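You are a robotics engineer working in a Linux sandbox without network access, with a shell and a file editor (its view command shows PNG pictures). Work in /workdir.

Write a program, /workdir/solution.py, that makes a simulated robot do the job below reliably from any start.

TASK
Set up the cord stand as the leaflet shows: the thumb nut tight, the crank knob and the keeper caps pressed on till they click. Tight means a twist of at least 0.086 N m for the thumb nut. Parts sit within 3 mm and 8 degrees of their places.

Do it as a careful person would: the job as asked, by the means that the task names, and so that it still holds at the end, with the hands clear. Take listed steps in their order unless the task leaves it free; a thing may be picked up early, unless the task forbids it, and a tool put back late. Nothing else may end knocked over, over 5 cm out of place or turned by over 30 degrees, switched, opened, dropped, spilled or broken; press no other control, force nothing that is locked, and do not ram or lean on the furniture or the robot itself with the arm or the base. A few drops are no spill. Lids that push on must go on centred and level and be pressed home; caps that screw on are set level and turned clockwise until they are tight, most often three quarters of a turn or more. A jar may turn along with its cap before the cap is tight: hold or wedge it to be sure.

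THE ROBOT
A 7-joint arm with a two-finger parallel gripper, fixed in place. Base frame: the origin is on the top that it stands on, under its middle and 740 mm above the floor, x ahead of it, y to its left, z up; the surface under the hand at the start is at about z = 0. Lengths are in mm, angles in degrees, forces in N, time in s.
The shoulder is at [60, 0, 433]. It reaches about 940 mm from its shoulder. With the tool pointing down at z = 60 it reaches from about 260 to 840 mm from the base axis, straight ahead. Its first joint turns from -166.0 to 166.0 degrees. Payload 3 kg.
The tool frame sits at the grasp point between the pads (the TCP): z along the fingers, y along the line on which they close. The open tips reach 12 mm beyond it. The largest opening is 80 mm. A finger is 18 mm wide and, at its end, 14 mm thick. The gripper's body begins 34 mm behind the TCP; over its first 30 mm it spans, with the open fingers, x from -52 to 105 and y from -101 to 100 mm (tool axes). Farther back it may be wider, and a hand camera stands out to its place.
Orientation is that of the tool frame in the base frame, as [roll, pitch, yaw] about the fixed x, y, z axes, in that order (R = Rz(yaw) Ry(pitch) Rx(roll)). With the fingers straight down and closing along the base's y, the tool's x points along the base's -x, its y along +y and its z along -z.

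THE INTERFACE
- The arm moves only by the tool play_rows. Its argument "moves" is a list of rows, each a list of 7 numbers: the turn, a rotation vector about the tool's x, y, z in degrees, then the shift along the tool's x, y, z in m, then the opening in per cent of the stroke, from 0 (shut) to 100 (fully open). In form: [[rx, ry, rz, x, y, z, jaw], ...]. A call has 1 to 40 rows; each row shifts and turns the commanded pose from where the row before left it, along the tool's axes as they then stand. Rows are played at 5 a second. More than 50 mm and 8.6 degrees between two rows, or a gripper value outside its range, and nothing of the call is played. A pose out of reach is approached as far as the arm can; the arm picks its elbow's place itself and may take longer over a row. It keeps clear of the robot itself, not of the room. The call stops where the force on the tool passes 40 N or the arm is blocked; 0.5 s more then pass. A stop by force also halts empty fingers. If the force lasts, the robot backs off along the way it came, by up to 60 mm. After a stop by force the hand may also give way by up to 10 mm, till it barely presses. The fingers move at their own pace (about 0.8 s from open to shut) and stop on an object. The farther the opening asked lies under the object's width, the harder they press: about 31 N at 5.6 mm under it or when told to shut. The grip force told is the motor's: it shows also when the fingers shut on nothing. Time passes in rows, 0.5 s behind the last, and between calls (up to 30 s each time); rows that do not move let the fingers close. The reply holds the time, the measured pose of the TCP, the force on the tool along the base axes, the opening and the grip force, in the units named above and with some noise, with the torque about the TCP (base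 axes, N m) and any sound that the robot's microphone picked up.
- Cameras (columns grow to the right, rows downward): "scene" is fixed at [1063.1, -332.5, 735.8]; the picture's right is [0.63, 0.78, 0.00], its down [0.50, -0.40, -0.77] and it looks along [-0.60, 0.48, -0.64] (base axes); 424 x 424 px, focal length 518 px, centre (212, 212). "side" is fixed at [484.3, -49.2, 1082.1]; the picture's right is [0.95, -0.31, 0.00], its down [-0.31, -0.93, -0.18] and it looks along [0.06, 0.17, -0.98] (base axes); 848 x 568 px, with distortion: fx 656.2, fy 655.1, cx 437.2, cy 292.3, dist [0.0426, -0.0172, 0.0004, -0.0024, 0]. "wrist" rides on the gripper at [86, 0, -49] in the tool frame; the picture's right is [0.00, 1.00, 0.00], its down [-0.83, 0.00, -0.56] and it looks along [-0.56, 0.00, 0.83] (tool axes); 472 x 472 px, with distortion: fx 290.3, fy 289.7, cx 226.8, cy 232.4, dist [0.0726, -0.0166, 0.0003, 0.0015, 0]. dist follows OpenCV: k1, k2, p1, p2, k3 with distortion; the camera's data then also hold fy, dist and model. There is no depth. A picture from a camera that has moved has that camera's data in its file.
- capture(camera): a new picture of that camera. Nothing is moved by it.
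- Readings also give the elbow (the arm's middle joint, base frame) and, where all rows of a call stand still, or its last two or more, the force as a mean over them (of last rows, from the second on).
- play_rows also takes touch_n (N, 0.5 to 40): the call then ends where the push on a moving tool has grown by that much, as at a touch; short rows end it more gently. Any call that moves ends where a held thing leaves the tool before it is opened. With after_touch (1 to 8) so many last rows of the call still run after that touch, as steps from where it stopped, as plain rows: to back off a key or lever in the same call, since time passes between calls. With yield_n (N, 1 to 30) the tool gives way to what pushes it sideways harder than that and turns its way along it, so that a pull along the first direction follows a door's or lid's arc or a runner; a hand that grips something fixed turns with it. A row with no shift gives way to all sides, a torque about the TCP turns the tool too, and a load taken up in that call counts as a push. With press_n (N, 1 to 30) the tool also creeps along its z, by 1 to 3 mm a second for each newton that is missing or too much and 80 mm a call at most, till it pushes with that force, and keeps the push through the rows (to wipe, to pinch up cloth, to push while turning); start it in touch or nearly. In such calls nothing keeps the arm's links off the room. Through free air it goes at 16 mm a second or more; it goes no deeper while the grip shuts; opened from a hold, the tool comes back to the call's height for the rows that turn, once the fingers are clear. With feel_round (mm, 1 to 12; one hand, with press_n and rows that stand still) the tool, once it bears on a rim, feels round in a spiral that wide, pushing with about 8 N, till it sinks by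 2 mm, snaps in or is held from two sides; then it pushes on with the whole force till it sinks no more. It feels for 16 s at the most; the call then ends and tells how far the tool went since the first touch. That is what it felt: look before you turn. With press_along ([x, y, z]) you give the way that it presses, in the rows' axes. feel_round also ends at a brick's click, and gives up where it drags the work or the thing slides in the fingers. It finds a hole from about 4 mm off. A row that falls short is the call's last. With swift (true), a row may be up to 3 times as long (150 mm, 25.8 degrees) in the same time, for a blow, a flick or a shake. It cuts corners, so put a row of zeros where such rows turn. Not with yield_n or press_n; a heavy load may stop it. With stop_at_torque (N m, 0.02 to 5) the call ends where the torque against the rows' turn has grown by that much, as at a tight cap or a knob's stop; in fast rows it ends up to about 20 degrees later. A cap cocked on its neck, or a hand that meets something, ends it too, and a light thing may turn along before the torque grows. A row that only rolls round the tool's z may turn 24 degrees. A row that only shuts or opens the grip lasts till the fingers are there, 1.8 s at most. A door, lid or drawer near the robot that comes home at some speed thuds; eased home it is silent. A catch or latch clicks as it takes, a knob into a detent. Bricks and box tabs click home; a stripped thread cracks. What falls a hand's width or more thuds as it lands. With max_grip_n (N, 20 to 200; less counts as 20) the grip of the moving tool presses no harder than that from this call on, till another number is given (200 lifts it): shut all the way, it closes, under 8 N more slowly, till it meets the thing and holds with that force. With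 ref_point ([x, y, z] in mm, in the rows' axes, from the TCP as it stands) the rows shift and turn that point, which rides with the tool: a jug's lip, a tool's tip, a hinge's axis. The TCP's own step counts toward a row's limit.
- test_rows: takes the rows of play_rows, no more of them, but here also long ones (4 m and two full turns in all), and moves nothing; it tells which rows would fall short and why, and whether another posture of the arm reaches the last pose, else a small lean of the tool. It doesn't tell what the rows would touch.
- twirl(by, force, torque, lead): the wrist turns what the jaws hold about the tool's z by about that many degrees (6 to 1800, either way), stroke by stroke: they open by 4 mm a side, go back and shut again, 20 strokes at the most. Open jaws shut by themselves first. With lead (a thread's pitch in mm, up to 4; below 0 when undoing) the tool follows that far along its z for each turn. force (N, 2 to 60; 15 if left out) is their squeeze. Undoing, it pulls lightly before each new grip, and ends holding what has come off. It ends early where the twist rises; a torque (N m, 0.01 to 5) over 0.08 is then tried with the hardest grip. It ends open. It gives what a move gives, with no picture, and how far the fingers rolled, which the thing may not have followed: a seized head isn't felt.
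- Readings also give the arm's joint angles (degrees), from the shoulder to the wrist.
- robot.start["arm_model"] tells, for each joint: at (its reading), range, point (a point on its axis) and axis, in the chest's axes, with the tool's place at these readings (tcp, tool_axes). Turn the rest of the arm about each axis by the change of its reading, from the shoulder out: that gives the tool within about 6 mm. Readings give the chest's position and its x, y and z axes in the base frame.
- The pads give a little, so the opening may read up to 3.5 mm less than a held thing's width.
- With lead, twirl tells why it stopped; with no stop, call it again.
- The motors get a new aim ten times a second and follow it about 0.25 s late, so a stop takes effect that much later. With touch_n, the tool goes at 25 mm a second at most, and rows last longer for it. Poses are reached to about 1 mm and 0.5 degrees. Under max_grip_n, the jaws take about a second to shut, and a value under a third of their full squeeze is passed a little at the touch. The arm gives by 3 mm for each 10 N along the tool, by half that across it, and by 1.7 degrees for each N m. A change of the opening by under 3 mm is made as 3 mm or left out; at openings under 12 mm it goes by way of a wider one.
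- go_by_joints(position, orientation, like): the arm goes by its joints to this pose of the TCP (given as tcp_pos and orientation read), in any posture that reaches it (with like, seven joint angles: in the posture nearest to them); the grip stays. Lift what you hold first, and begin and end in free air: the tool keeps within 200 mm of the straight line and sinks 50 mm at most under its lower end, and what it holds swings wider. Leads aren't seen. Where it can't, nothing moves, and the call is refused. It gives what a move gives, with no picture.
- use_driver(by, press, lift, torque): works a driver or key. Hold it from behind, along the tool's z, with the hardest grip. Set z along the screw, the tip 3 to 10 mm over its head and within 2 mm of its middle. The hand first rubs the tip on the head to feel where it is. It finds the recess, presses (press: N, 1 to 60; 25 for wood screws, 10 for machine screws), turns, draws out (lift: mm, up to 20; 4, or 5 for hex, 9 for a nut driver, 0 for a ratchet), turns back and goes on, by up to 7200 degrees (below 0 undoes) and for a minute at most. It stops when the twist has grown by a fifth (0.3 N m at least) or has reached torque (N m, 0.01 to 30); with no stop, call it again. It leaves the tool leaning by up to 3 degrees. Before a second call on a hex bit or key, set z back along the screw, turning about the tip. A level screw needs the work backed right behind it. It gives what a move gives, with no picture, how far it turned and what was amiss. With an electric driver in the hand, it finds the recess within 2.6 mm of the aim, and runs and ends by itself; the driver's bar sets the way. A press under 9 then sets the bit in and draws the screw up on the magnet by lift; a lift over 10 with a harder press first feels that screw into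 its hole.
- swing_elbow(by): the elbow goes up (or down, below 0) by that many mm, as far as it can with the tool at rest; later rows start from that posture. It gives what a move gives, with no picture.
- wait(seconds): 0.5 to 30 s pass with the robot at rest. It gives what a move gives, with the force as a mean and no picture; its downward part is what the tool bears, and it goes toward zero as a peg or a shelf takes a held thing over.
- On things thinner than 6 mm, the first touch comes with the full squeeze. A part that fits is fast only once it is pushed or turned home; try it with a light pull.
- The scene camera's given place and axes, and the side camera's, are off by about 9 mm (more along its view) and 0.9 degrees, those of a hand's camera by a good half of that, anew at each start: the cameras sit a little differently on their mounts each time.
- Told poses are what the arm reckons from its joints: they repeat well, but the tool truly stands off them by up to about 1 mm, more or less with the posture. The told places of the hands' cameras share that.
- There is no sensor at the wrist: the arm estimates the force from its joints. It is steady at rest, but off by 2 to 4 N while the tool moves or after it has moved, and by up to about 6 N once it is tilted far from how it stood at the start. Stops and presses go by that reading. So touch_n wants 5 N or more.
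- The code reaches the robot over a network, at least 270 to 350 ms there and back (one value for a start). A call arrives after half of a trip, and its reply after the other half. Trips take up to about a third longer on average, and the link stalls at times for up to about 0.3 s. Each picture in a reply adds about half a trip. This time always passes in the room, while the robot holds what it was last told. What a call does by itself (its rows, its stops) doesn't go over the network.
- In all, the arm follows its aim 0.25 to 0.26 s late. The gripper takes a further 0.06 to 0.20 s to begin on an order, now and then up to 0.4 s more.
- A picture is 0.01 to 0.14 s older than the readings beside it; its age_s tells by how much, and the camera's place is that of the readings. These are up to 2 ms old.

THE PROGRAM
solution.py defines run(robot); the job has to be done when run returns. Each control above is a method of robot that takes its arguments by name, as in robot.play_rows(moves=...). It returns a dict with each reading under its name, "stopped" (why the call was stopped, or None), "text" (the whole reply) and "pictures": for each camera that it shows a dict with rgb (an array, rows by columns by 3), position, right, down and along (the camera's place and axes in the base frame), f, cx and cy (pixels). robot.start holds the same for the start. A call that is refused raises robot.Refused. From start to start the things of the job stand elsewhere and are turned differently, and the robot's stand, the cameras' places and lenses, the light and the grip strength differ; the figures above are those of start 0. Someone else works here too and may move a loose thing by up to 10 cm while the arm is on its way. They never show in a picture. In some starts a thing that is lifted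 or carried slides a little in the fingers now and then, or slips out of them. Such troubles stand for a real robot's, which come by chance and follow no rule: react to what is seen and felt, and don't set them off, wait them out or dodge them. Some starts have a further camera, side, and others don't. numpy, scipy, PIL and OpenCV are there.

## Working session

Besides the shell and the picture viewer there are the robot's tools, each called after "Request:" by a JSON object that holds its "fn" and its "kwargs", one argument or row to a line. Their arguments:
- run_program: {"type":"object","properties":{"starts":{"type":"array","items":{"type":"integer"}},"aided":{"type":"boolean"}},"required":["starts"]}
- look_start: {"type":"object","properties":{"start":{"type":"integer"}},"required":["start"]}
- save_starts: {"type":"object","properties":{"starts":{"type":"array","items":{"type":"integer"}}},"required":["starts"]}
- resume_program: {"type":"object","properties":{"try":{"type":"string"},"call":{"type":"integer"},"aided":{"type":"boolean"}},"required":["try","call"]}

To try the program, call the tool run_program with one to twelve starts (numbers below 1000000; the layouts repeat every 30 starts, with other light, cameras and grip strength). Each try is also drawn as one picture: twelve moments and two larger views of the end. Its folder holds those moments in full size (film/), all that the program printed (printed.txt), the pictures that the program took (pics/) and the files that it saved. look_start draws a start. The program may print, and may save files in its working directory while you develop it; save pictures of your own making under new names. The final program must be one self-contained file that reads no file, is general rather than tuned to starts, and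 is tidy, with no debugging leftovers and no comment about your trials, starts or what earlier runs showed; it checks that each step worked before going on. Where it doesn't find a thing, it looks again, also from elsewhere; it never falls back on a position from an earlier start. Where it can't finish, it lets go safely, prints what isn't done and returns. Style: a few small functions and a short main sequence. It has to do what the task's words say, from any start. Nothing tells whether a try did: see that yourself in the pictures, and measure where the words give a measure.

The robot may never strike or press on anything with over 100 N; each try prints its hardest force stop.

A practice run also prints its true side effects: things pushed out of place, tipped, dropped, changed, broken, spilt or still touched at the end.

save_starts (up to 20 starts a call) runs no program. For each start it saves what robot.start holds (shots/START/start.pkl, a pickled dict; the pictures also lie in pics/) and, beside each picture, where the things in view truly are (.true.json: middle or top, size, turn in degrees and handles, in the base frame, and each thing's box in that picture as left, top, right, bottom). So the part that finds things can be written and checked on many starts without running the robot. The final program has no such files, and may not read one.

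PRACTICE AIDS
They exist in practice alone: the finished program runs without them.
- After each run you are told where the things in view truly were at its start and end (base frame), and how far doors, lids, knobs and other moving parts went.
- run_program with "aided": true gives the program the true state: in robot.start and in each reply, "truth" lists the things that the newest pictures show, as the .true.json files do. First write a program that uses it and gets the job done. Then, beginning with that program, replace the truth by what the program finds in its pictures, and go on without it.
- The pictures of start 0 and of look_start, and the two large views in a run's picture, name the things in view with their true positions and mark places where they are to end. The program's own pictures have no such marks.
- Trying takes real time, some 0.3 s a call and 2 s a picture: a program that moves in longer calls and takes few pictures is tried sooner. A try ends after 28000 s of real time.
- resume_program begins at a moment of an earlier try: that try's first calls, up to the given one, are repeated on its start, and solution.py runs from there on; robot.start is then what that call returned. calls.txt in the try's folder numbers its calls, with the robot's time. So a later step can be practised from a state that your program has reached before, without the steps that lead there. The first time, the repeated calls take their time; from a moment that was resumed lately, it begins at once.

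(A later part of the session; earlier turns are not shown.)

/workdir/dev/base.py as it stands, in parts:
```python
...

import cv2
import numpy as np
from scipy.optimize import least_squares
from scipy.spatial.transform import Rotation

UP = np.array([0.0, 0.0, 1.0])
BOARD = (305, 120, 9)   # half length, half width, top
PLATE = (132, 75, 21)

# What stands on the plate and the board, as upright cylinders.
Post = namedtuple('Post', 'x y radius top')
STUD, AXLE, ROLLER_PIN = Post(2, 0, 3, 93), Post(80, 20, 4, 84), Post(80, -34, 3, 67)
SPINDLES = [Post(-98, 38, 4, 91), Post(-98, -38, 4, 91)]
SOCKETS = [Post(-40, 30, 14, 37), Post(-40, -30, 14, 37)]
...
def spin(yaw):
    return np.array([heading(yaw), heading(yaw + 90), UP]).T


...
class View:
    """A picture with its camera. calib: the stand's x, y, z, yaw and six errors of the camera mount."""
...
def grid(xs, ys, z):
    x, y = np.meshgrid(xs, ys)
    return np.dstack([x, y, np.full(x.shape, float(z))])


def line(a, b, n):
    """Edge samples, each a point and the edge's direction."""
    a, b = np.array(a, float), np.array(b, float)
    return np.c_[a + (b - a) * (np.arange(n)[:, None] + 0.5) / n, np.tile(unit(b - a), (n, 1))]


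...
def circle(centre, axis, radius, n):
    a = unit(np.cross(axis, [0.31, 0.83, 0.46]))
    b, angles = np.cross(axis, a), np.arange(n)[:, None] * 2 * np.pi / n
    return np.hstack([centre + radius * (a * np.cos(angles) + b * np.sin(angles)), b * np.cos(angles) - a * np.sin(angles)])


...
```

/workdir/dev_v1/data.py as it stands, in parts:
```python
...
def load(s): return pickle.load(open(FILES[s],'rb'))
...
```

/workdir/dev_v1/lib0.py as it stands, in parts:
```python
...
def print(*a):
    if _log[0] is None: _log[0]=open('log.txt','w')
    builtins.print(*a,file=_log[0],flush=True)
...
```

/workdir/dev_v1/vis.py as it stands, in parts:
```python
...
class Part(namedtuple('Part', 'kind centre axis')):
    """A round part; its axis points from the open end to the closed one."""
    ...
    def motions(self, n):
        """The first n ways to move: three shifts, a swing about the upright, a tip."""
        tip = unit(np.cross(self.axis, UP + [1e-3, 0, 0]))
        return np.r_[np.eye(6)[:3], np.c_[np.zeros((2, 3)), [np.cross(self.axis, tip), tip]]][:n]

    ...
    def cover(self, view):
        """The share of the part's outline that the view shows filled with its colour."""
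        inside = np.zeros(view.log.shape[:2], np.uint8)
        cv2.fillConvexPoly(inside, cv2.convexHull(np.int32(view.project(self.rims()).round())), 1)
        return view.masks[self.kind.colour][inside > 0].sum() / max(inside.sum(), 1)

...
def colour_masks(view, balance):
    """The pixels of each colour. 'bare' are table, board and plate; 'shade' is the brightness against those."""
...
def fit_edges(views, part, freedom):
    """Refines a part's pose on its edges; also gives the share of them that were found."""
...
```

Request:
{"fn": "run_program", "kwargs": {
  "starts": [7],
  "aided": true
}}

```text
start 7: the program ran to its end; ended at 2578 s after 1287 calls; force stops 0; side effects: none; picture: runs/018_start7/film.png
truly, at the start (base frame, mm): cord spool middle [737.0, 269.0, 37.0], turned -135.0 degrees; guide eye middle [689.0, 308.0, 33.0], turned -45.0 degrees; tension disc middle [376.0, 2.0, 19.0], turned -135.0 degrees; cord spool middle [692.0, 198.0, 37.0], turned -135.0 degrees; guide eye middle [640.0, 258.0, 33.0], turned -45.0 degrees; tension disc middle [337.0, -37.0, 19.0], turned -135.0 degrees; tension spring middle [266.0, -80.0, 5.0], turned -45.0 degrees; measuring wheel middle [415.0, -80.0, 21.0], turned -135.0 degrees; pinch roller middle [180.0, 30.0, 7.0], turned -17.0 degrees; thumb nut middle [479.0, 257.0, 10.0], turned 0.0 degrees; crank knob middle [218.0, -43.0, 8.0], turned -176.0 degrees; keeper cap middle [670.0, 500.0, 8.0], turned -170.0 degrees; keeper cap middle [683.0, 397.0, 8.0], turned 13.0 degrees; keeper cap middle [383.0, 143.0, 17.0], turned -116.0 degrees
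truly, at the end (base frame, mm): cord spool middle [737.0, 269.0, 37.0], turned -135.0 degrees; guide eye middle [689.0, 308.0, 33.0], turned -45.0 degrees; tension disc middle [376.0, 2.0, 19.0], turned -135.0 degrees; cord spool middle [692.0, 198.0, 37.0], turned -135.0 degrees; guide eye middle [640.0, 258.0, 33.0], turned -45.0 degrees; tension disc middle [337.0, -37.0, 19.0], turned -135.0 degrees; tension spring middle [266.0, -80.0, 5.0], turned -45.0 degrees; measuring wheel middle [415.0, -80.0, 21.0], turned -135.0 degrees; pinch roller middle [180.0, 30.0, 7.0], turned -17.0 degrees; thumb nut middle [479.0, 257.0, 10.0], turned 0.0 degrees; crank knob middle [218.0, -43.0, 8.0], turned -176.0 degrees; keeper cap middle [670.0, 500.0, 8.0], turned -170.0 degrees; keeper cap middle [683.0, 397.0, 8.0], turned 13.0 degrees; keeper cap middle [383.0, 143.0, 17.0], turned -116.0 degrees; cord stand base middle [516.0, 113.0, 51.0], turned -135.0 degrees; cord stand parts board middle [516.0, 113.0, 10.0], turned -135.0 degrees
```

```bash
cd /workdir; cat > dev/t_probe.py <<'E'
import pickle,numpy as np,re,collections,sys
P=pickle.load(open(sys.argv[1],'rb'))
print(len(P),collections.Counter(p[8] if p[6] is None else ('ok' if not p[7][0] else re.sub(r'[-\d.]+','#',p[7][0])[:70]) for p in P).most_common(8))
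P=[p for p in P if p[6] is not None]
ok=np.array([not p[7][0] for p in P]); near=np.array([p[5] for p in P]); miss=np.array([p[6][1] for p in P]); d=np.array([p[1] for p in P]); lean=np.array([p[3] for p in P]); rel=np.array([p[2] for p in P])
q=np.array([p[6][0] for p in P])
def table(a,ea,b,eb,na,nb):
    print(na,'\\',nb,eb)
    for lo,hi in zip(ea,ea[1:]):
        print(f'{lo:5}',' '.join(f"{(ok&m).sum():3}/{m.sum():<3}" for l,h in zip(eb,eb[1:]) for m in [(a>=lo)&(a<hi)&(b>=l)&(b<h)]))
table(near,[75,90,100,110,120,130,145,170,300],miss,[0,1,3,8,15,30,999],'near','miss')
out=lean*np.cos(np.radians(rel))
table(near,[75,90,100,110,120,130,145,170,300],out,[-51,-10,-1,1,10,20,30,51],'near','outlean')
st=collections.Counter()
for p in P:
    if p[7][0]:
        k=int(re.search(r'row (\d+)',p[7][0]).group(1)); st[int(np.searchsorted(p[7][1],k))]+=1
print(st)
print([p[8][:300] for p in P if p[7][0]][:2])
E
python3 dev/t_probe.py runs/018_start7/probe.pkl
```

```text
500 [('ok', 305), ("row # (row #: the arm would meet the robot's body; short by # mm and #", 59), ("row #, # (row #: the arm would meet the robot's body; short by # mm an", 56), ("row #, #, # (row #: the arm would meet the robot's body; short by # mm", 35), ("row #, #, #, # (row #: the arm would meet the robot's body; short by #", 19), ('row #, # (row #: joint #, # at its end (# is at the shoulder); short b', 10), ("row #, #, #, #, # (row #: the arm would meet the robot's body; short b", 8), ('row #, #, #, #, #, #, #, #, #, #, # (row #: the arm would meet the rob', 2)]
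near \ miss [0, 1, 3, 8, 15, 30, 999]
   75   8/31    0/0     1/5     1/17    2/26    0/1  
   90   6/17    0/1     1/2     5/18    0/3     1/3  
  100  11/23    1/3     3/9     6/13    6/7     2/4  
  110  14/22    0/0     3/11    2/3     3/3     0/1  
  120  11/21    1/1     8/12    8/15    0/2     0/0  
  130  34/40   11/14   14/16    1/1     1/3     0/0  
  145  79/88    4/4     7/7     1/3     0/0     0/0  
  170  45/46    3/3     1/1     0/0     0/0     0/0  
near \ outlean [-51, -10, -1, 1, 10, 20, 30, 51]
   75   2/12    0/9     1/31    5/15    2/3     0/2     2/8  
   90   1/5     1/5     4/18    4/9     1/3     0/0     2/4  
  100   5/10    3/9    11/20    5/8     0/3     2/5     3/4  
  110   2/6     2/3     5/11    3/7     3/6     4/4     3/3  
  120   3/9     1/2    13/22    3/6     3/5     0/2     5/5  
  130   4/7     4/7    31/36    6/7     8/9     5/5     3/3  
  145   0/0    10/11   38/41   12/14   14/17    4/4    13/15 
  170   0/0     0/0    12/12    1/1     7/7    16/17   13/13 
Counter({1: 68, 2: 66, 3: 58, 4: 2, 5: 1})
["would fall short: row 8, 9 (row 8: the arm would meet the robot's body; short by 6.0 mm and 0.0 degrees; another posture of the arm reaches the last pose)", "would fall short: row 11 (row 11: the arm would meet the robot's body; short by 42.0 mm and 0.0 degrees; another posture of the arm reaches the last pose)"]
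```

```bash
cd /workdir; cat >> dev/t_probe.py <<'E'
import matplotlib; matplotlib.use('Agg'); import matplotlib.pyplot as plt
b=np.array([p[0] for p in P])
fig,ax=plt.subplots(2,4,figsize=(16,8))
for a,l in zip(ax.flat,[-35,-25,-15,0,10,20,35,50]):
    m=lean==l
    for o,mk in((1,'o'),(0,'x')):
        k=m&(ok==o); a.scatter(rel[k],d[k],marker=mk,c=abs(b[k]),cmap='jet',vmin=0,vmax=95)
    a.set_title(f'lean {l}'); a.set_xlim(-115,205); a.set_ylim(115,275); a.grid()
plt.tight_layout(); plt.savefig('/tmp/p.png',dpi=80)
E
python3 dev/t_probe.py runs/018_start7/probe.pkl >/dev/null
```

```text
Traceback (most recent call last):
  File "/workdir/dev/t_probe.py", line 20, in <module>
    import matplotlib; matplotlib.use('Agg'); import matplotlib.pyplot as plt
    ^^^^^^^^^^^^^^^^^
ModuleNotFoundError: No module named 'matplotlib'
```

View /tmp/p.png

```text
The path /tmp/p.png does not exist. Please provide a valid path.
```

```bash
cd /workdir; python3 - <<'E'
s=open('dev/t_probe.py').read()
s=s[:s.index('import matplotlib')]+'''import cv2
b=np.array([p[0] for p in P]); ims=[]
for l in [-35,-25,-15,0,10,20,35,50]:
    im=np.full((340,350,3),255,np.uint8)
    X=lambda r:int(r+125); Y=lambda v:int(330-(v-115)*2)
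    for r in(-90,0,90,180): cv2.line(im,(X(r),0),(X(r),340),(200,200,200)); cv2.putText(im,str(r),(X(r),338),0,.35,(0,0,0))
    for v in(125,150,200,250): cv2.line(im,(0,Y(v)),(350,Y(v)),(200,200,200)); cv2.putText(im,str(v),(0,Y(v)),0,.35,(0,0,0))
    cv2.putText(im,f'lean {l}',(150,12),0,.5,(0,0,0))
    for i in np.where(lean==l)[0]:
        cv2.circle(im,(X(rel[i]),Y(d[i])),4,(0,160,0) if ok[i] else (0,0,255),-1 if abs(b[i])<50 else 1)
    ims.append(im)
cv2.imwrite('/tmp/p.png',np.vstack([np.hstack(ims[:4]),np.hstack(ims[4:])]))
'''
open('dev/t_probe.py','w').write(s)
E
python3 dev/t_probe.py runs/018_start7/probe.pkl >/dev/null
```

```text
(no output)
```

View /tmp/p.png

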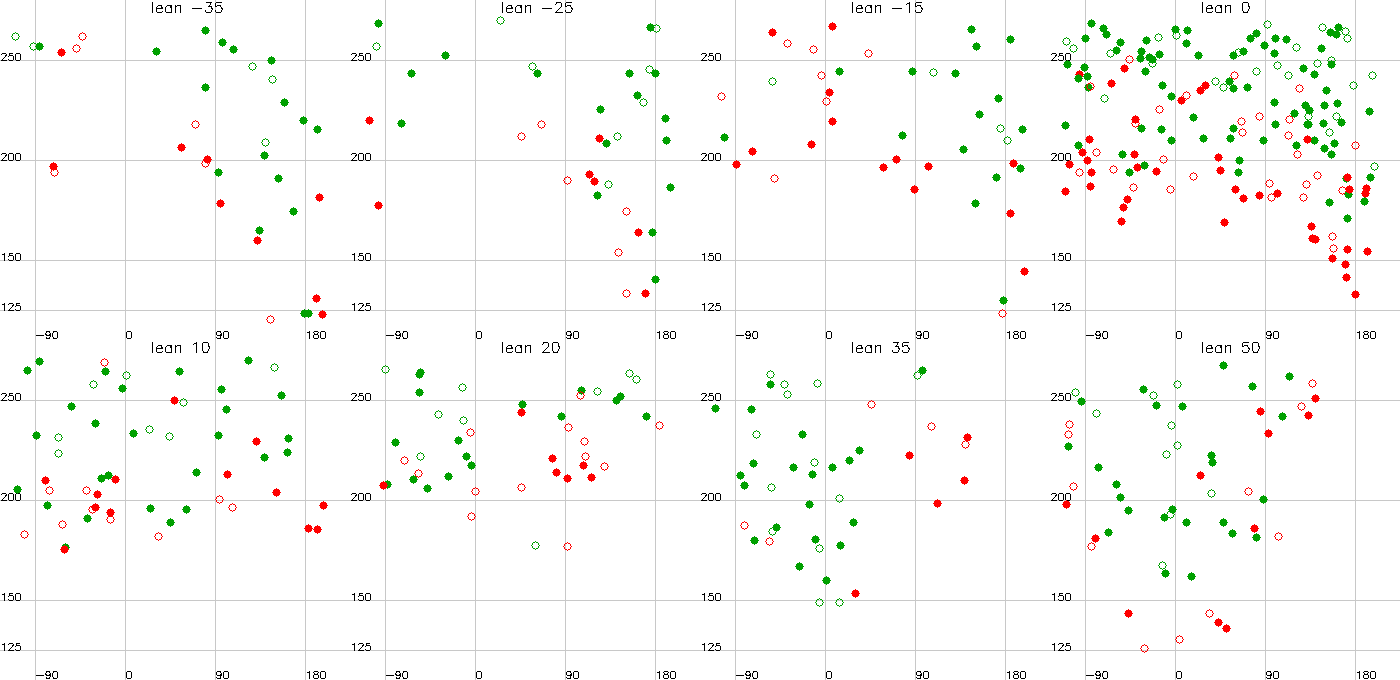

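```bash
cd /workdir; for s in 0 2 7 9 10; do echo "== $s"; grep inhand runs/014_start$s/log.txt | sed -E "s/  inhand //; s/array//g; s/tcp err.*//; s/'[a-z]+ ([a-z]+)'/\1/g; s/[][ ]+/ /g" | tr -d '\n' | cut -c1-1300; echo; done; grep -B8 -A6 "left the tool" runs/014_start2/log.txt | cut -c1-260
```

```text
== 0
 (eye, ( -0.3, -0.3, 24.3 ), 0)  (eye, ( -0.7, 0.4, 24.2 ), 0)  (eye, ( -1.1, 0.8, 24.2 ), 1)  (eye, ( 0.1, -0. , 23.3 ), 0)  (eye, ( -0.3, 0.6, 23.7 ), 0)  (eye, ( -0. , -0.4, 23.9 ), 0)  (disc, ( -0.7, 0.1, 10.3 ), 0)  (disc, ( -0.4, 0.2, 10.2 ), 0)  (disc, ( 0.3, 0.4, 9.7 ), 0), ('cord stand base', ( 2.3, 0.9, 11.7 ), 0)  (disc, ( 0.1, 0.6, 10.9 ), 0)  (disc, ( 0.7, 0.4, 10.7 ), 0)  (disc, ( -0.2, 0.5, 16.5 ), 0), (disc, ( -0.1, 0.5, 10.5 ), 0), ('cord stand base', ( 1.8, 1. , 17.5 ), 0)  (nut, ( 0.4, -0.1, 7. ), 1)  (nut, ( -0.2, 0.9, 6.5 ), 0)  (nut, ( -0.1, 0.5, 6.1 ), 0)  (roller, ( -0.1, 0.7, 7.2 ), 0)  (roller, ( 0.3, 0.3, 7.2 ), 0)  (roller, ( 0.2, -0.5, 6.6 ), 0)  (wheel, ( -0.5, -0.6, 14.4 ), 0)  (wheel, ( 0.6, -0.2, 14.4 ), 0)  (wheel, ( 0.2, 0.1, 13.9 ), 0)  (spool, ( 2.6, 0.3, 23.1 ), 14)  (spool, ( 3.4, 0.2, 24.2 ), 0)  (spool, ( -0. , 0.5, 23.7 ), 0)  (spool, ( 0. , 0.3, 23.4 ), 0)  (spool, ( 0. , -0.5, 23.5 ), 0)  (spool, ( 2.9, 0.7, 24.6 ), 15)  (spool, ( 3.1, 0.2, 24.3 ), 0)  (spool, ( 0.3, 0.2, 24. ), 0)  (spool, ( 0.1, 0.3, 22.9 ), 0)  (spool, ( 0.1, 0.2, 23.3 ), 0)  (cap, ( 0.2, -0. , 5. ), 1)  (cap, ( -0.2, 0.6, 4.7 ), 1)  (cap, ( 0.1, 0.3, 4.4 ), 0)  (cap, ( -0.7, 0.7, 6.4 ), 0)  (cap, ( -0.9, 0.4, 5.6 ), 0)  (cap, ( -0.1, 1.1, 5.5 ), 0)  (cap, ( 0.4, 0.3

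== 2
 (eye, ( -1.7, 0.3, 23.5 ), 0)  (eye, ( -1.2, 1.2, 23.9 ), 1)  (eye, ( -0.7, 0.6, 24.3 ), 0)  (eye, ( 0.4, -0. , 23.1 ), 0)  (eye, ( 0.9, 0.2, 22.5 ), 1)  (eye, ( 1.3, 0. , 23.5 ), 1)  (disc, ( -1.2, -0.1, 9.8 ), 0)  (disc, ( -0.4, 0.6, 9.6 ), 0)  (disc, ( -0.8, 0.1, 9.7 ), 0), ('cord stand base', ( -3.1, 0.3, 11.7 ), 0)  (disc, ( -0.7, -0.1, 9.7 ), 0)  (disc, ( 0.1, 0.3, 10.3 ), 0)  (disc, ( -0.6, -0.4, 16.4 ), 0), (disc, ( -0.6, -0.4, 10.4 ), 0), ('cord stand base', ( -2.8, -0.2, 17.4 ), 0)   (nut, ( -1.2, -0.2, 15.8 ), 0)  (nut, ( -1.2, -0.1, 14.9 ), 0)  (nut, ( -0.6, -0.5, 16. ), 0)  (roller, ( -2.4, 0.1, 7.7 ), 0)  (roller, ( -2.2, 0.5, 7.8 ), 0)  (roller, ( -0.5, -0.1, 6.3 ), 0)  (roller, ( -0.6, -0.3, 6.8 ), 0)  (roller, ( -0.8, -0.3, 6.3 ), 0)  (wheel, ( -0.9, -0.6, 13.8 ), 0)  (wheel, ( -0.8, -0.6, 13.6 ), 0)  (wheel, ( -0.5, -0.2, 14.2 ), 0)  (knob, ( -0.4, -0.5, 11.3 ), 90)  (knob, ( -1.6, -0.2, 12.5 ), 5)  (knob, ( -0.6, -0.6, 6.8 ), 0)  (knob, ( -0.6, -0.4, 7.2 ), 0)  (knob, ( -0.5, 0.4, 6.9 ), 1)  (spool, ( 2. , 0.1, 23.7 ), 0)  (spool, ( 4.4, 0. , 23.8 ), 16)  (spool, ( 16.2, -0. , 9.2 ), 62)  (spool, ( -1.1, -0. , 23.3 ), 0)  (spool, ( -0.3, -0.1, 23.2 ), 0)  (spool, ( -1. , -0.5, 23.5 ), 0)  (cap, ( 0.6, -0.1, 5.4 ), 0)  (cap, ( 0.5, -0.4, 4.8 ), 0)  (cap, ( 0.2,

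== 7
 (eye, ( 0.3, 1. , 22.8 ), 0)  (eye, ( -0.1, -0.4, 22.8 ), 0)  (eye, ( 0.4, 0.1, 23.6 ), 1)  (eye, ( 0.6, -0.8, 23.7 ), 0)  (eye, ( -0.3, 0.3, 23.1 ), 1)  (eye, ( -0.6, 0.4, 23.9 ), 1)  (disc, ( 1.1, -0.3, 9.6 ), 0)  (disc, ( 0.7, 0.4, 10.2 ), 0)  (disc, ( 1.2, 0.1, 9.9 ), 0), ('cord stand base', ( -1.5, -0.6, 11.9 ), 0)  (disc, ( 1.2, 0. , 10. ), 0)  (disc, ( 1. , 0.2, 10. ), 0)  (disc, ( 0.7, -0.2, 16.8 ), 0), (disc, ( -0.2, 0.3, 9.8 ), 0), ('cord stand base', ( -2.1, -0.9, 17.8 ), 0)  (nut, ( -1.7, -0.3, 9.3 ), 44)  (nut, ( -1.8, 0.3, 9.4 ), 1)  (nut, ( 1. , -0.2, 6.9 ), 0)  (nut, ( 0.7, 0. , 6.6 ), 0)  (nut, ( 0.3, 0.6, 6.9 ), 0)  (wheel, ( -0. , 0. , 13.4 ), 0)  (wheel, ( -0.9, 1.1, 13.6 ), 0)  (wheel, ( 0.7, 0. , 13.9 ), 0)  (spool, ( 0.5, 0.5, 24.4 ), 0)  (spool, ( 0.1, 0.9, 24.4 ), 0)  (spool, ( -0.1, 0.2, 24.2 ), 0)  (spool, ( 1.4, 0.3, 24.1 ), 0)  (spool, ( 0.4, 0.6, 23.7 ), 0)  (spool, ( -0. , 0.4, 23.7 ), 0)  (cap, ( 1.1, 0.2, 13.9 ), 0)  (cap, ( 0.4, -0. , 14. ), 0)  (cap, ( 1.1, 0.4, 9.3 ), 0)  (cap, ( 1.7, 1.1, 6.1 ), 0)  (cap, ( 1.5, 0.4, 6.2 ), 0)  (cap, ( 1.1, 0.7, 6. ), 0)  (cap, ( -0. , 0.6, 5.3 ), 0)  (cap, ( 1.3, 0.3, 3.1 ), 0)  (cap, ( 0.5, -0.2, 5.1 ), 0)  (cap, ( -0.1, 0.1, 5.2 ), 0)  (wheel, ( 0.9, 1. , 23.2 ), 0), (cap, ( 1.6, 0.3, 3.2 ), 0) 

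== 9
 (eye, ( -1. , 0.1, 23.5 ), 1)  (eye, ( -0.1, -0.4, 22.8 ), 1)  (eye, ( -0.4, 0.6, 23.7 ), 1)  (eye, ( 0.5, 0.2, 22.6 ), 1)  (eye, ( 0.5, 0.3, 22.6 ), 1)  (eye, ( 0. , 0.8, 23.1 ), 1)  (nut, ( 1.1, 0.4, 6.6 ), 0)  (nut, ( 0.9, -0.5, 6.2 ), 0)  (nut, ( 1. , -0.5, 7.9 ), 0)  

== 10
 (eye, ( 1.8, -0.7, 23.5 ), 0)  (eye, ( 0.9, 1.1, 23.4 ), 0)  (eye, ( 1.2, 1.1, 23.4 ), 0)  (eye, ( -1.1, 0.6, 24. ), 1)  (eye, ( -0.3, 0.4, 23.1 ), 1)  (eye, ( -0.2, 1.4, 23.7 ), 1)  (disc, ( 0.6, 0.1, 10.2 ), 0)  (disc, ( 1.3, 0.3, 10. ), 0)  (disc, ( 0.6, -0.6, 9.8 ), 0), ('cord stand base', ( -0.7, -0.9, 11.8 ), 0)  (disc, ( 0.3, -0.2, 10. ), 0)  (disc, ( 1. , 0.7, 10.1 ), 0)  (disc, ( 0.9, -0.3, 17.1 ), 0), (disc, ( 0.9, -0.3, 10.1 ), 0), ('cord stand base', ( -0.5, -0.6, 18.1 ), 0) 

   #539 play_rows 1  t=1244 [778.9, 306.1, 105.6] F [0.5, 0.9, -1.3] gap 71.1 J [25, 69, -2, 57, -3, 51, 56] 
   #540 play_rows 6 {'touch_n': 12} t=1246 [779.3, 306.4, 75.6] F [1.0, 1.5, -1.8] gap 71.1 J [25, 74, -2, 53, -3, 50, 56] 
   #541 play_rows 6 {'touch_n': 12} t=1248 [779.4, 305.9, 60.1] F [-0.1, 0.6, 1.2] gap 71.1 J [25, 76, -2, 50, -2, 50, 56] 
   #542 play_rows 1  t=1250 [779.5, 306.1, 60.5] F [0.4, -0.1, 1.0] gap 50.7 J [25, 76, -2, 50, -3, 50, 56] 
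   #543 play_rows 4  t=1251 [779.0, 305.9, 84.8] F [2.9, -0.2, -1.5] gap 50.7 J [25, 72, -2, 55, -2, 50, 56] 
  inhand [('cord spool', array([ 2. ,  0.1, 23.7]), 0)] tcp err [ 0.2  0.3 -0.7]
> set_down  cord spool -5.00 51.50 [call 544]
   #545 play_rows 5  t=1254 [778.8, 305.8, 196.8] F [0.4, 0.4, -1.0] gap 50.7 J [25, 58, -2, 63, -2, 56, 55] 
   #546 go_by_joints 0  t=1257 [481.9, 387.4, 211.3] F [0.4, -0.1, 0.7] gap 6.3 J [42, 22, 0, 126, 6, 28, -40] ['heard: thud', 'stopped: the held thing left the tool; the commanded pose is now the measured one']
! set_down TROUBLE the arm was stopped on its way
! mount TROUBLE the arm was stopped on its way
   #547 play_rows 1  t=1258 [482.6, 385.5, 240.1] F [1.0, 1.2, 0.9] gap 0.0 J [42, 19, 0, 126, 5, 31, -39] 
   #548 play_rows 1  t=1260 [482.8, 385.8, 240.3] F [0.8, 1.7, 1.6] gap 80.1 J [42, 19, 0, 126, 5, 31, -39] 
> mount  cord spool 23 [call 548]
> inspect  cord spool@[-91.2 143.7  27.5] t0 az0 [call 548]
```

```bash
cd /workdir; awk '/left the tool/{f=1} f' runs/014_start2/log.txt | grep -n -E "hyp|take|set_down|inhand|NEW|TROUBLE|heard|stopped" | cut -c1-200 | head -14; awk '/4.4,  0. , 23.8/{f=1} f' runs/014_start2/log.txt | head -14 | cut -c1-220; python3 - <<'E'
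import pickle,cv2,numpy as np
D=pickle.load(open('/workdir/runs/014_start2/data.pkl','rb'))
ims=[]
for h in D['held']:
    if 'spool' in h[0]:
        im=cv2.cvtColor(h[2]['rgb'],cv2.COLOR_RGB2BGR)[120:,60:400].copy(); cv2.putText(im,str(h[1]),(5,20),0,.6,(0,0,255),2); ims.append(im)
cv2.imwrite('/tmp/h.png',np.hstack(ims[:4]))
E
```

```text
1:   #546 go_by_joints 0  t=1257 [481.9, 387.4, 211.3] F [0.4, -0.1, 0.7] gap 6.3 J [42, 22, 0, 126, 6, 28, -40] ['heard: thud', 'stopped: the held thing left the tool; the commanded pose is now the m
2:! set_down TROUBLE the arm was stopped on its way
3:! mount TROUBLE the arm was stopped on its way
10:  NEW spool [-138.7 -163.6   28. ] 0 [call 551]
17:  hyp c-11.9 q0.80 m4.3 t16 | c6.6 q0.22 m22.0 t0 | c10.1 q0.15 m24.2 t90 cord spool@[-89.1 134.6  33.8] t16 az90 truth d=[-0.1  0.2 -0.8] tilt 16 yaw -27
18:> take  cord spool@[-89.1 134.6  33.5] t16 az90 P([-89.1 141.3  56.6] y90 l5) [call 559]
28:  inhand [('cord spool', array([ 4.4,  0. , 23.8]), 16)] tcp err [-0.  -0.  -0.3]
29:> set_down  cord spool -11.27 51.50 [call 569]
33:  NEW spool [-135.1 -134.6   36. ] 26 [call 573]
34:  inhand [('cord spool', array([16.2, -0. ,  9.2]), 62)] tcp err [ 0.2 -0.3 -0.3]
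35:   #574 play_rows 10 {'touch_n': 6} t=1315 [479.6, 432.0, 58.3] F [-0.3, 3.8, -1.7] gap 49.2 J [40, 48, 5, 108, 17, 26, -108] ['stopped in row 8: TOUCH']
43:  NEW spool [-135.1 -153.    28. ] 0 [call 581]
44:  NEW spool [-139.4 -205.3   26. ] 90 [call 581]
51:  hyp c-9.3 q0.70 m9.5 t0 | c11.2 q0.15 m26.6 t90 | c11.7 q0.15 m27.3 t90 cord spool@[-134.1 -153.4   27.8] t0 az0 truth d=[-1.   0.4  0.2] tilt 0 yaw -105
  inhand [('cord spool', array([ 4.4,  0. , 23.8]), 16)] tcp err [-0.  -0.  -0.3]
> set_down  cord spool -11.27 51.50 [call 569]
   #570 play_rows 5  t=1305 [678.0, 146.2, 197.0] F [1.4, 0.8, -3.8] gap 50.7 J [14, 34, -2, 105, 7, 43, 52] 
   #571 go_by_joints 0  t=1310 [480.4, 430.7, 197.3] F [1.4, -0.4, -1.9] gap 50.7 J [41, 29, 3, 115, 16, 37, -105] 
   #572 play_rows 5  t=1312 [479.9, 430.8, 63.2] F [1.5, 0.1, -0.7] gap 49.2 J [40, 47, 5, 109, 18, 26, -108] 
  NEW spool [-135.1 -134.6   36. ] 26 [call 573]
  inhand [('cord spool', array([16.2, -0. ,  9.2]), 62)] tcp err [ 0.2 -0.3 -0.3]
   #574 play_rows 10 {'touch_n': 6} t=1315 [479.6, 432.0, 58.3] F [-0.3, 3.8, -1.7] gap 49.2 J [40, 48, 5, 108, 17, 26, -108] ['stopped in row 8: TOUCH']
   #575 play_rows 1  t=1316 [480.6, 430.8, 58.3] F [0.3, 1.6, -1.3] gap 63.0 J [39, 48, 5, 109, 17, 26, -109] 
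   #576 play_rows 4  t=1318 [480.2, 430.5, 108.6] F [2.0, 0.0, -1.9] gap 63.0 J [39, 41, 5, 112, 16, 29, -107] 
   #577 play_rows 1  t=1319 [480.2, 430.6, 108.4] F [1.9, 0.0, -1.8] gap 80.1 J [39, 41, 5, 112, 16, 29, -107] 
> inspect  cord spool@[-150.  -200.    27.5] t0 az0 [call 577]
   #578 play_rows 3  t=1321 [479.7, 430.4, 169.2] F [0.7, -0.3, -2.8] gap 80.1 J [39, 33, 5, 115, 15, 34, -105] 
   #579 go_by_joints 0  t=1326 [461.3, 441.3, 169.9] F [1.5, -0.3, 0.1] gap 80.1 J [48, 32, 0, 117, 0, 32, 77] 
```

View /tmp/h.png

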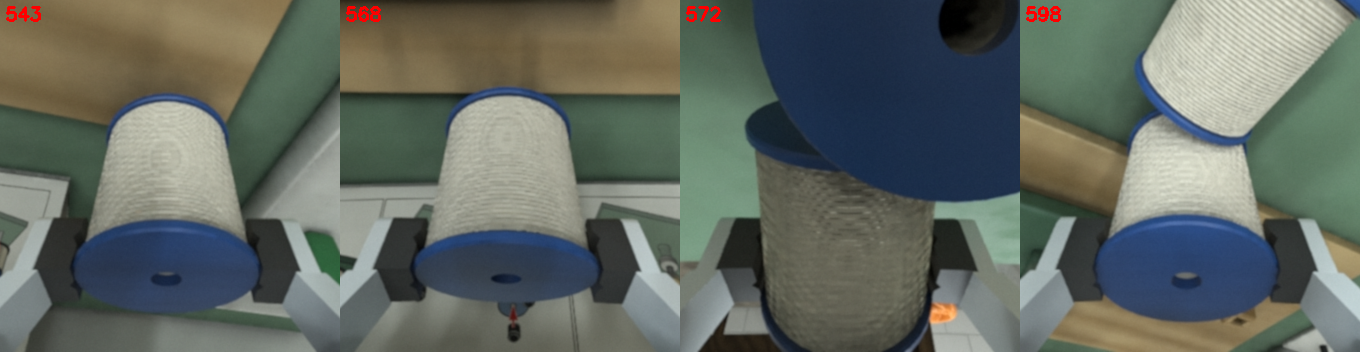

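```bash
cd /workdir/dev; cat > t_hyp.py <<'E'
import pickle,sys,glob,numpy as np
from vis import *
import vis
np.set_printoptions(precision=1,suppress=True)
K={k.name:k for k in vars(vis).values() if isinstance(k,Kind)}
def load(run):
    D=pickle.load(open(run+'/data.pkl','rb'))
    def views(ps):
        vs=[View(p,D['calib']) for p in ps]
        for v in vs: v.masks=colour_masks(v,D['balance'])
        return vs
    return D,views,lambda p:(np.array(p)-D['calib'][:3])@spin(D['calib'][3])
if __name__=='__main__':
  import collections
  R=collections.defaultdict(list)
  for run in sorted(glob.glob('/workdir/runs/01[34]_*')):
    D,views,loc=load(run)
    for name,c,axis,ps,truth in D.get('seat') or []:
        vs=views(ps); part=Part(K[name],c,axis)
        f,share=fit_edges(vs,part,part.motions(3))
        R[name].append((min(part.cover(v) for v in vs),max(part.cover(v) for v in vs),share,np.hypot(*(f.centre-c)[:2]),(f.centre-c)[2]))
  for n,r in R.items():
    r=np.array(r); print(n,len(r),'min',np.round(r.min(0),2).tolist(),'max',np.round(r.max(0),2).tolist())
E
python3 t_hyp.py; cat data.py t_fit.py | head -50; grep -h "hyp" ../runs/013*/log.txt ../runs/014*/log.txt | sed -E 's/ \|.*\| [^ ]+ [^ ]+ [^ ]+ t[0-9]+ / /; s/@.*truth//' | awk '{print $6,$7,$2,$3,$4,$5}' | sort | awk '{k=$1" "$2; a[k]=a[k]" "$3"/"$5} END{for(k in a) print k": "a[k]}' | grep -E "^(spring|cord|keeper|crank|thumb|pinch|measu|guide|tension)" | cut -c1-420
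```

```text
guide eye 14 min [0.7, 0.73, 0.53, 0.16, -0.59] max [0.8, 0.88, 0.73, 1.37, 0.7]
tension disc 12 min [0.92, 0.94, 0.77, 0.21, -1.23] max [0.96, 0.99, 0.84, 0.71, -0.59]
spring 2 min [0.97, 0.98, 0.3, 0.65, -1.02] max [0.97, 1.0, 0.35, 0.82, 0.83]
thumb nut 6 min [0.79, 0.81, 0.46, 0.09, -1.66] max [0.85, 0.88, 0.63, 0.47, -0.62]
pinch roller 4 min [0.88, 0.91, 0.72, 0.19, -0.63] max [0.91, 0.93, 0.78, 0.83, -0.06]
measuring wheel 5 min [0.94, 0.98, 0.59, 0.3, -1.15] max [0.98, 0.99, 0.85, 0.98, 0.95]
crank knob 3 min [0.45, 0.65, 0.8, 0.41, -0.85] max [0.48, 0.68, 0.97, 0.68, -0.01]
cord spool 9 min [0.92, 0.92, 0.66, 0.22, -0.3] max [0.95, 0.95, 0.76, 1.02, 0.26]
keeper cap 14 min [0.44, 0.46, 0.62, 0.13, -0.63] max [0.75, 0.84, 0.99, 1.0, 0.28]
import sys,pickle,glob,re
sys.path.insert(0,'/workdir/dev')
from base import *
from truth import things,frame
np.set_printoptions(precision=1,suppress=True,linewidth=200)
FILES={int(re.search(r'start(\d+)',f).group(1)):f for f in sorted(glob.glob('/workdir/runs/01[01]_start*/data.pkl'))}
def load(s): return pickle.load(open(FILES[s],'rb'))
def local(D,p): return spin(-D['calib'][3])@(np.array(p)-D['calib'][:3])
from data import *
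from vis import *
import time,collections
np.set_printoptions(precision=1)
want=sys.argv[1].split(','); ims=[]; E=collections.defaultdict(list)
for s in sorted(FILES):
    D=load(s); V=[View(p,D['calib']) for p in D['cal']+D['survey']]
    D['calib'],_=fit_stand(V,D['calib']*[1,1,0,1,1,1,1,1,1,1],(4,2,1.5)); bal=reference_colour(V)
    o,R,yaw=frame(things(s))
    for t,pics,tt in D['close']:
        k=t['name'].split()[-1]
        if k not in want: continue
        K=[K for K in KINDS if K.name.endswith(k)][0]; c=local(D,t['centre']); 
        c=c+{'spool':26*UP,'wheel':-6*UP,'eye':14*UP,'disc':2.5*UP}.get(k,0)
        if K is SPOOL: K=FLANGE
        if K is DISC: K=DISC._replace(height=1)
        W=[View(p,D['calib']) for p in pics]; M=[colour_masks(v,bal) for v in W]
        rest={'spool':c[2]-1.5,'eye':38,'disc':21}.get(k,floor_at(c))
        t0=time.time(); F=hypotheses(W,M,K,c+[4,-3,2],rest)
        if not F: print(s,k,'NONE'); continue
        p=F[0][5]; q=F[0][2]
        if not K.bevel and p.axis[2]<0: p=p._replace(axis=-p.axis)
        e=p.centre-c
        if k=='spool': e=e-26*p.axis+26*UP
        tt=90 if k=='eye' else t['tilt']
        mg=F[1][0]-F[0][0] if len(F)>1 else 99
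        E[k].append(np.r_[e,p.tilt-tt,q,F[0][1],time.time()-t0])
        if np.linalg.norm(e[:2])>2.3 or abs(p.tilt-tt)>6 or q<.5 or mg<1 or '-v' in sys.argv:
            print(s,k,'e',e,f'true {tt}:',' | '.join(f'{f[0]:.1f} m{f[1]:.0f} q{f[2]:.2f} w{f[3]:.1f} n{f[4]} t{f[5].tilt:.0f}' for f in F[:3]))
            for v,m in zip(W,M):
                uv=v.project(c); n=64 if K.radius<20 else 150; z=160/n
                im=v.picture['rgb'].copy(); im=cv2.resize(cv2.getRectSubPix(im,(n,n),tuple(map(float,uv))),None,fx=z,fy=z,interpolation=cv2.INTER_CUBIC)
                mk=cv2.resize(cv2.getRectSubPix(np.uint8(m[K.colour])*255,(n,n),tuple(map(float,uv))),None,fx=z,fy=z)
                cv2.drawContours(im,cv2.findContours(np.uint8(mk>127),cv2.RETR_EXTERNAL,1)[0],-1,(0,255,255),1)
                for u in v.project(p.edges(v)[:,:3]): cv2.circle(im,tuple(((u-uv)*z+79.5).round().astype(int)),0,(255,0,255),-1)
                cv2.putText(im,f'{s} {k}',(2,10),0,.35,(255,255,255),1); ims.append(im)
for k,e in E.items(): e=np.array(e); print(k,len(e),'mean',np.round(np.mean(e,0),2).tolist(),'\n    sd',np.round(np.std(e,0),2).tolist(),'qmin',e[:,4].min().round(2),'cmax',e[:,5].max().round())
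if ims:
    ims=ims[:50]; ims+=[ims[0]*0]*(-len(ims)%10)
    cv2.imwrite('/tmp/a.png',np.vstack([np.hstack(ims[i:i+10]) for i in range(0,len(ims),10)])[...,::-1])
spring d=[314.8:  c-2.0/m22.0
crank knob:  c-10.5/m4.4 c-12.3/m4.2 c-13.0/m3.3 c-13.3/m3.4 c-13.5/m3.8 c-13.6/m2.4 c-13.9/m3.5 c-14.0/m2.9 c-14.3/m3.1 c-15.0/m2.1 c-15.0/m2.2 c-15.1/m4.2 c-18.7/m2.5 c-18.9/m4.8 c-21.5/m3.3 c-23.1/m2.7
spring d=[257.2:  c-1.2/m23.6
spring d=[-0.4:  c-10.6/m6.7
spring d=[313.6:  c-1.4/m23.2
spring d=[450.4:  c0.0/m26.1
spring d=[257.7:  c-0.4/m25.1
spring d=[:  c-11.6/m4.7 c-11.7/m4.5 c-12.5/m3.1
cord spool:  c-11.2/m2.0 c-11.9/m4.3 c-12.3/m2.7 c-12.3/m3.2 c-12.3/m2.2 c-13.7/m1.9 c-13.8/m2.4 c-14.0/m2.4 c-14.1/m2.5 c-14.1/m3.7 c-14.5/m2.2 c-15.1/m1.8 c-15.5/m2.5 c-16.0/m5.5 c-9.3/m9.5
thumb nut:  c-10.3/m3.6 c-10.8/m3.8 c-10.8/m4.1 c-8.5/m8.9 c-9.7/m4.9 c-9.8/m4.6 c-9.9/m5.6
measuring wheel:  c-10.2/m5.8 c-11.0/m9.4 c-11.5/m9.0 c-13.9/m8.7 c-8.3/m12.0
keeper cap:  c-14.8/m5.7 c-15.8/m11.9 c-16.0/m6.5 c-16.0/m6.2 c-17.9/m8.9 c-19.0/m7.4 c-19.8/m6.3 c-20.1/m7.1 c-20.8/m5.6 c-21.0/m5.6 c-21.1/m5.6 c-21.1/m6.0 c-21.6/m4.9 c-22.1/m5.2 c-22.9/m1.9 c-23.0/m2.3 c-23.1/m2.2 c-23.2/m2.0 c-23.2/m3.5 c-23.4/m2.6 c-23.4/m3.6
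spring d=[321.4:  c-1.9/m22.2 c-2.3/m21.3
spring d=[317.2:  c-0.4/m25.2
spring d=[-1.:  c-10.6/m6.8
pinch roller:  c-11.5/m5.0 c-11.6/m3.4 c-11.6/m4.3 c-11.8/m6.5 c-12.0/m6.1 c-12.2/m4.8 c-12.6/m3.9 c-13.0/m6.1 c-13.1/m3.3 c-14.1/m4.9 c-14.7/m3.4
spring d=[424.6:  c-0.2/m27.7
spring d=[434.:  c-0.3/m27.4
tension disc:  c-10.8/m10.9 c-12.2/m8.7 c-12.4/m10.9 c-12.8/m8.6 c-12.9/m7.9 c-13.0/m9.6 c-13.5/m4.6 c-13.6/m7.0 c-13.7/m7.9 c-14.0/m6.1 c-14.2/m7.4 c-14.6/m6.2 c-15.5/m3.7 c-15.9/m3.6 c-16.7/m3.4 c-17.1/m3.0
spring d=[321.7:  c-2.7/m20.6
guide eye:  c-4.8/m9.1 c-5.3/m8.6 c-5.9/m7.3 c-6.1/m6.9 c-6.1/m7.2 c-6.2/m6.3 c-6.4/m7.7 c-7.3/m7.7 c-7.6/m6.3 c-7.9/m6.1 c-8.2/m5.5
```

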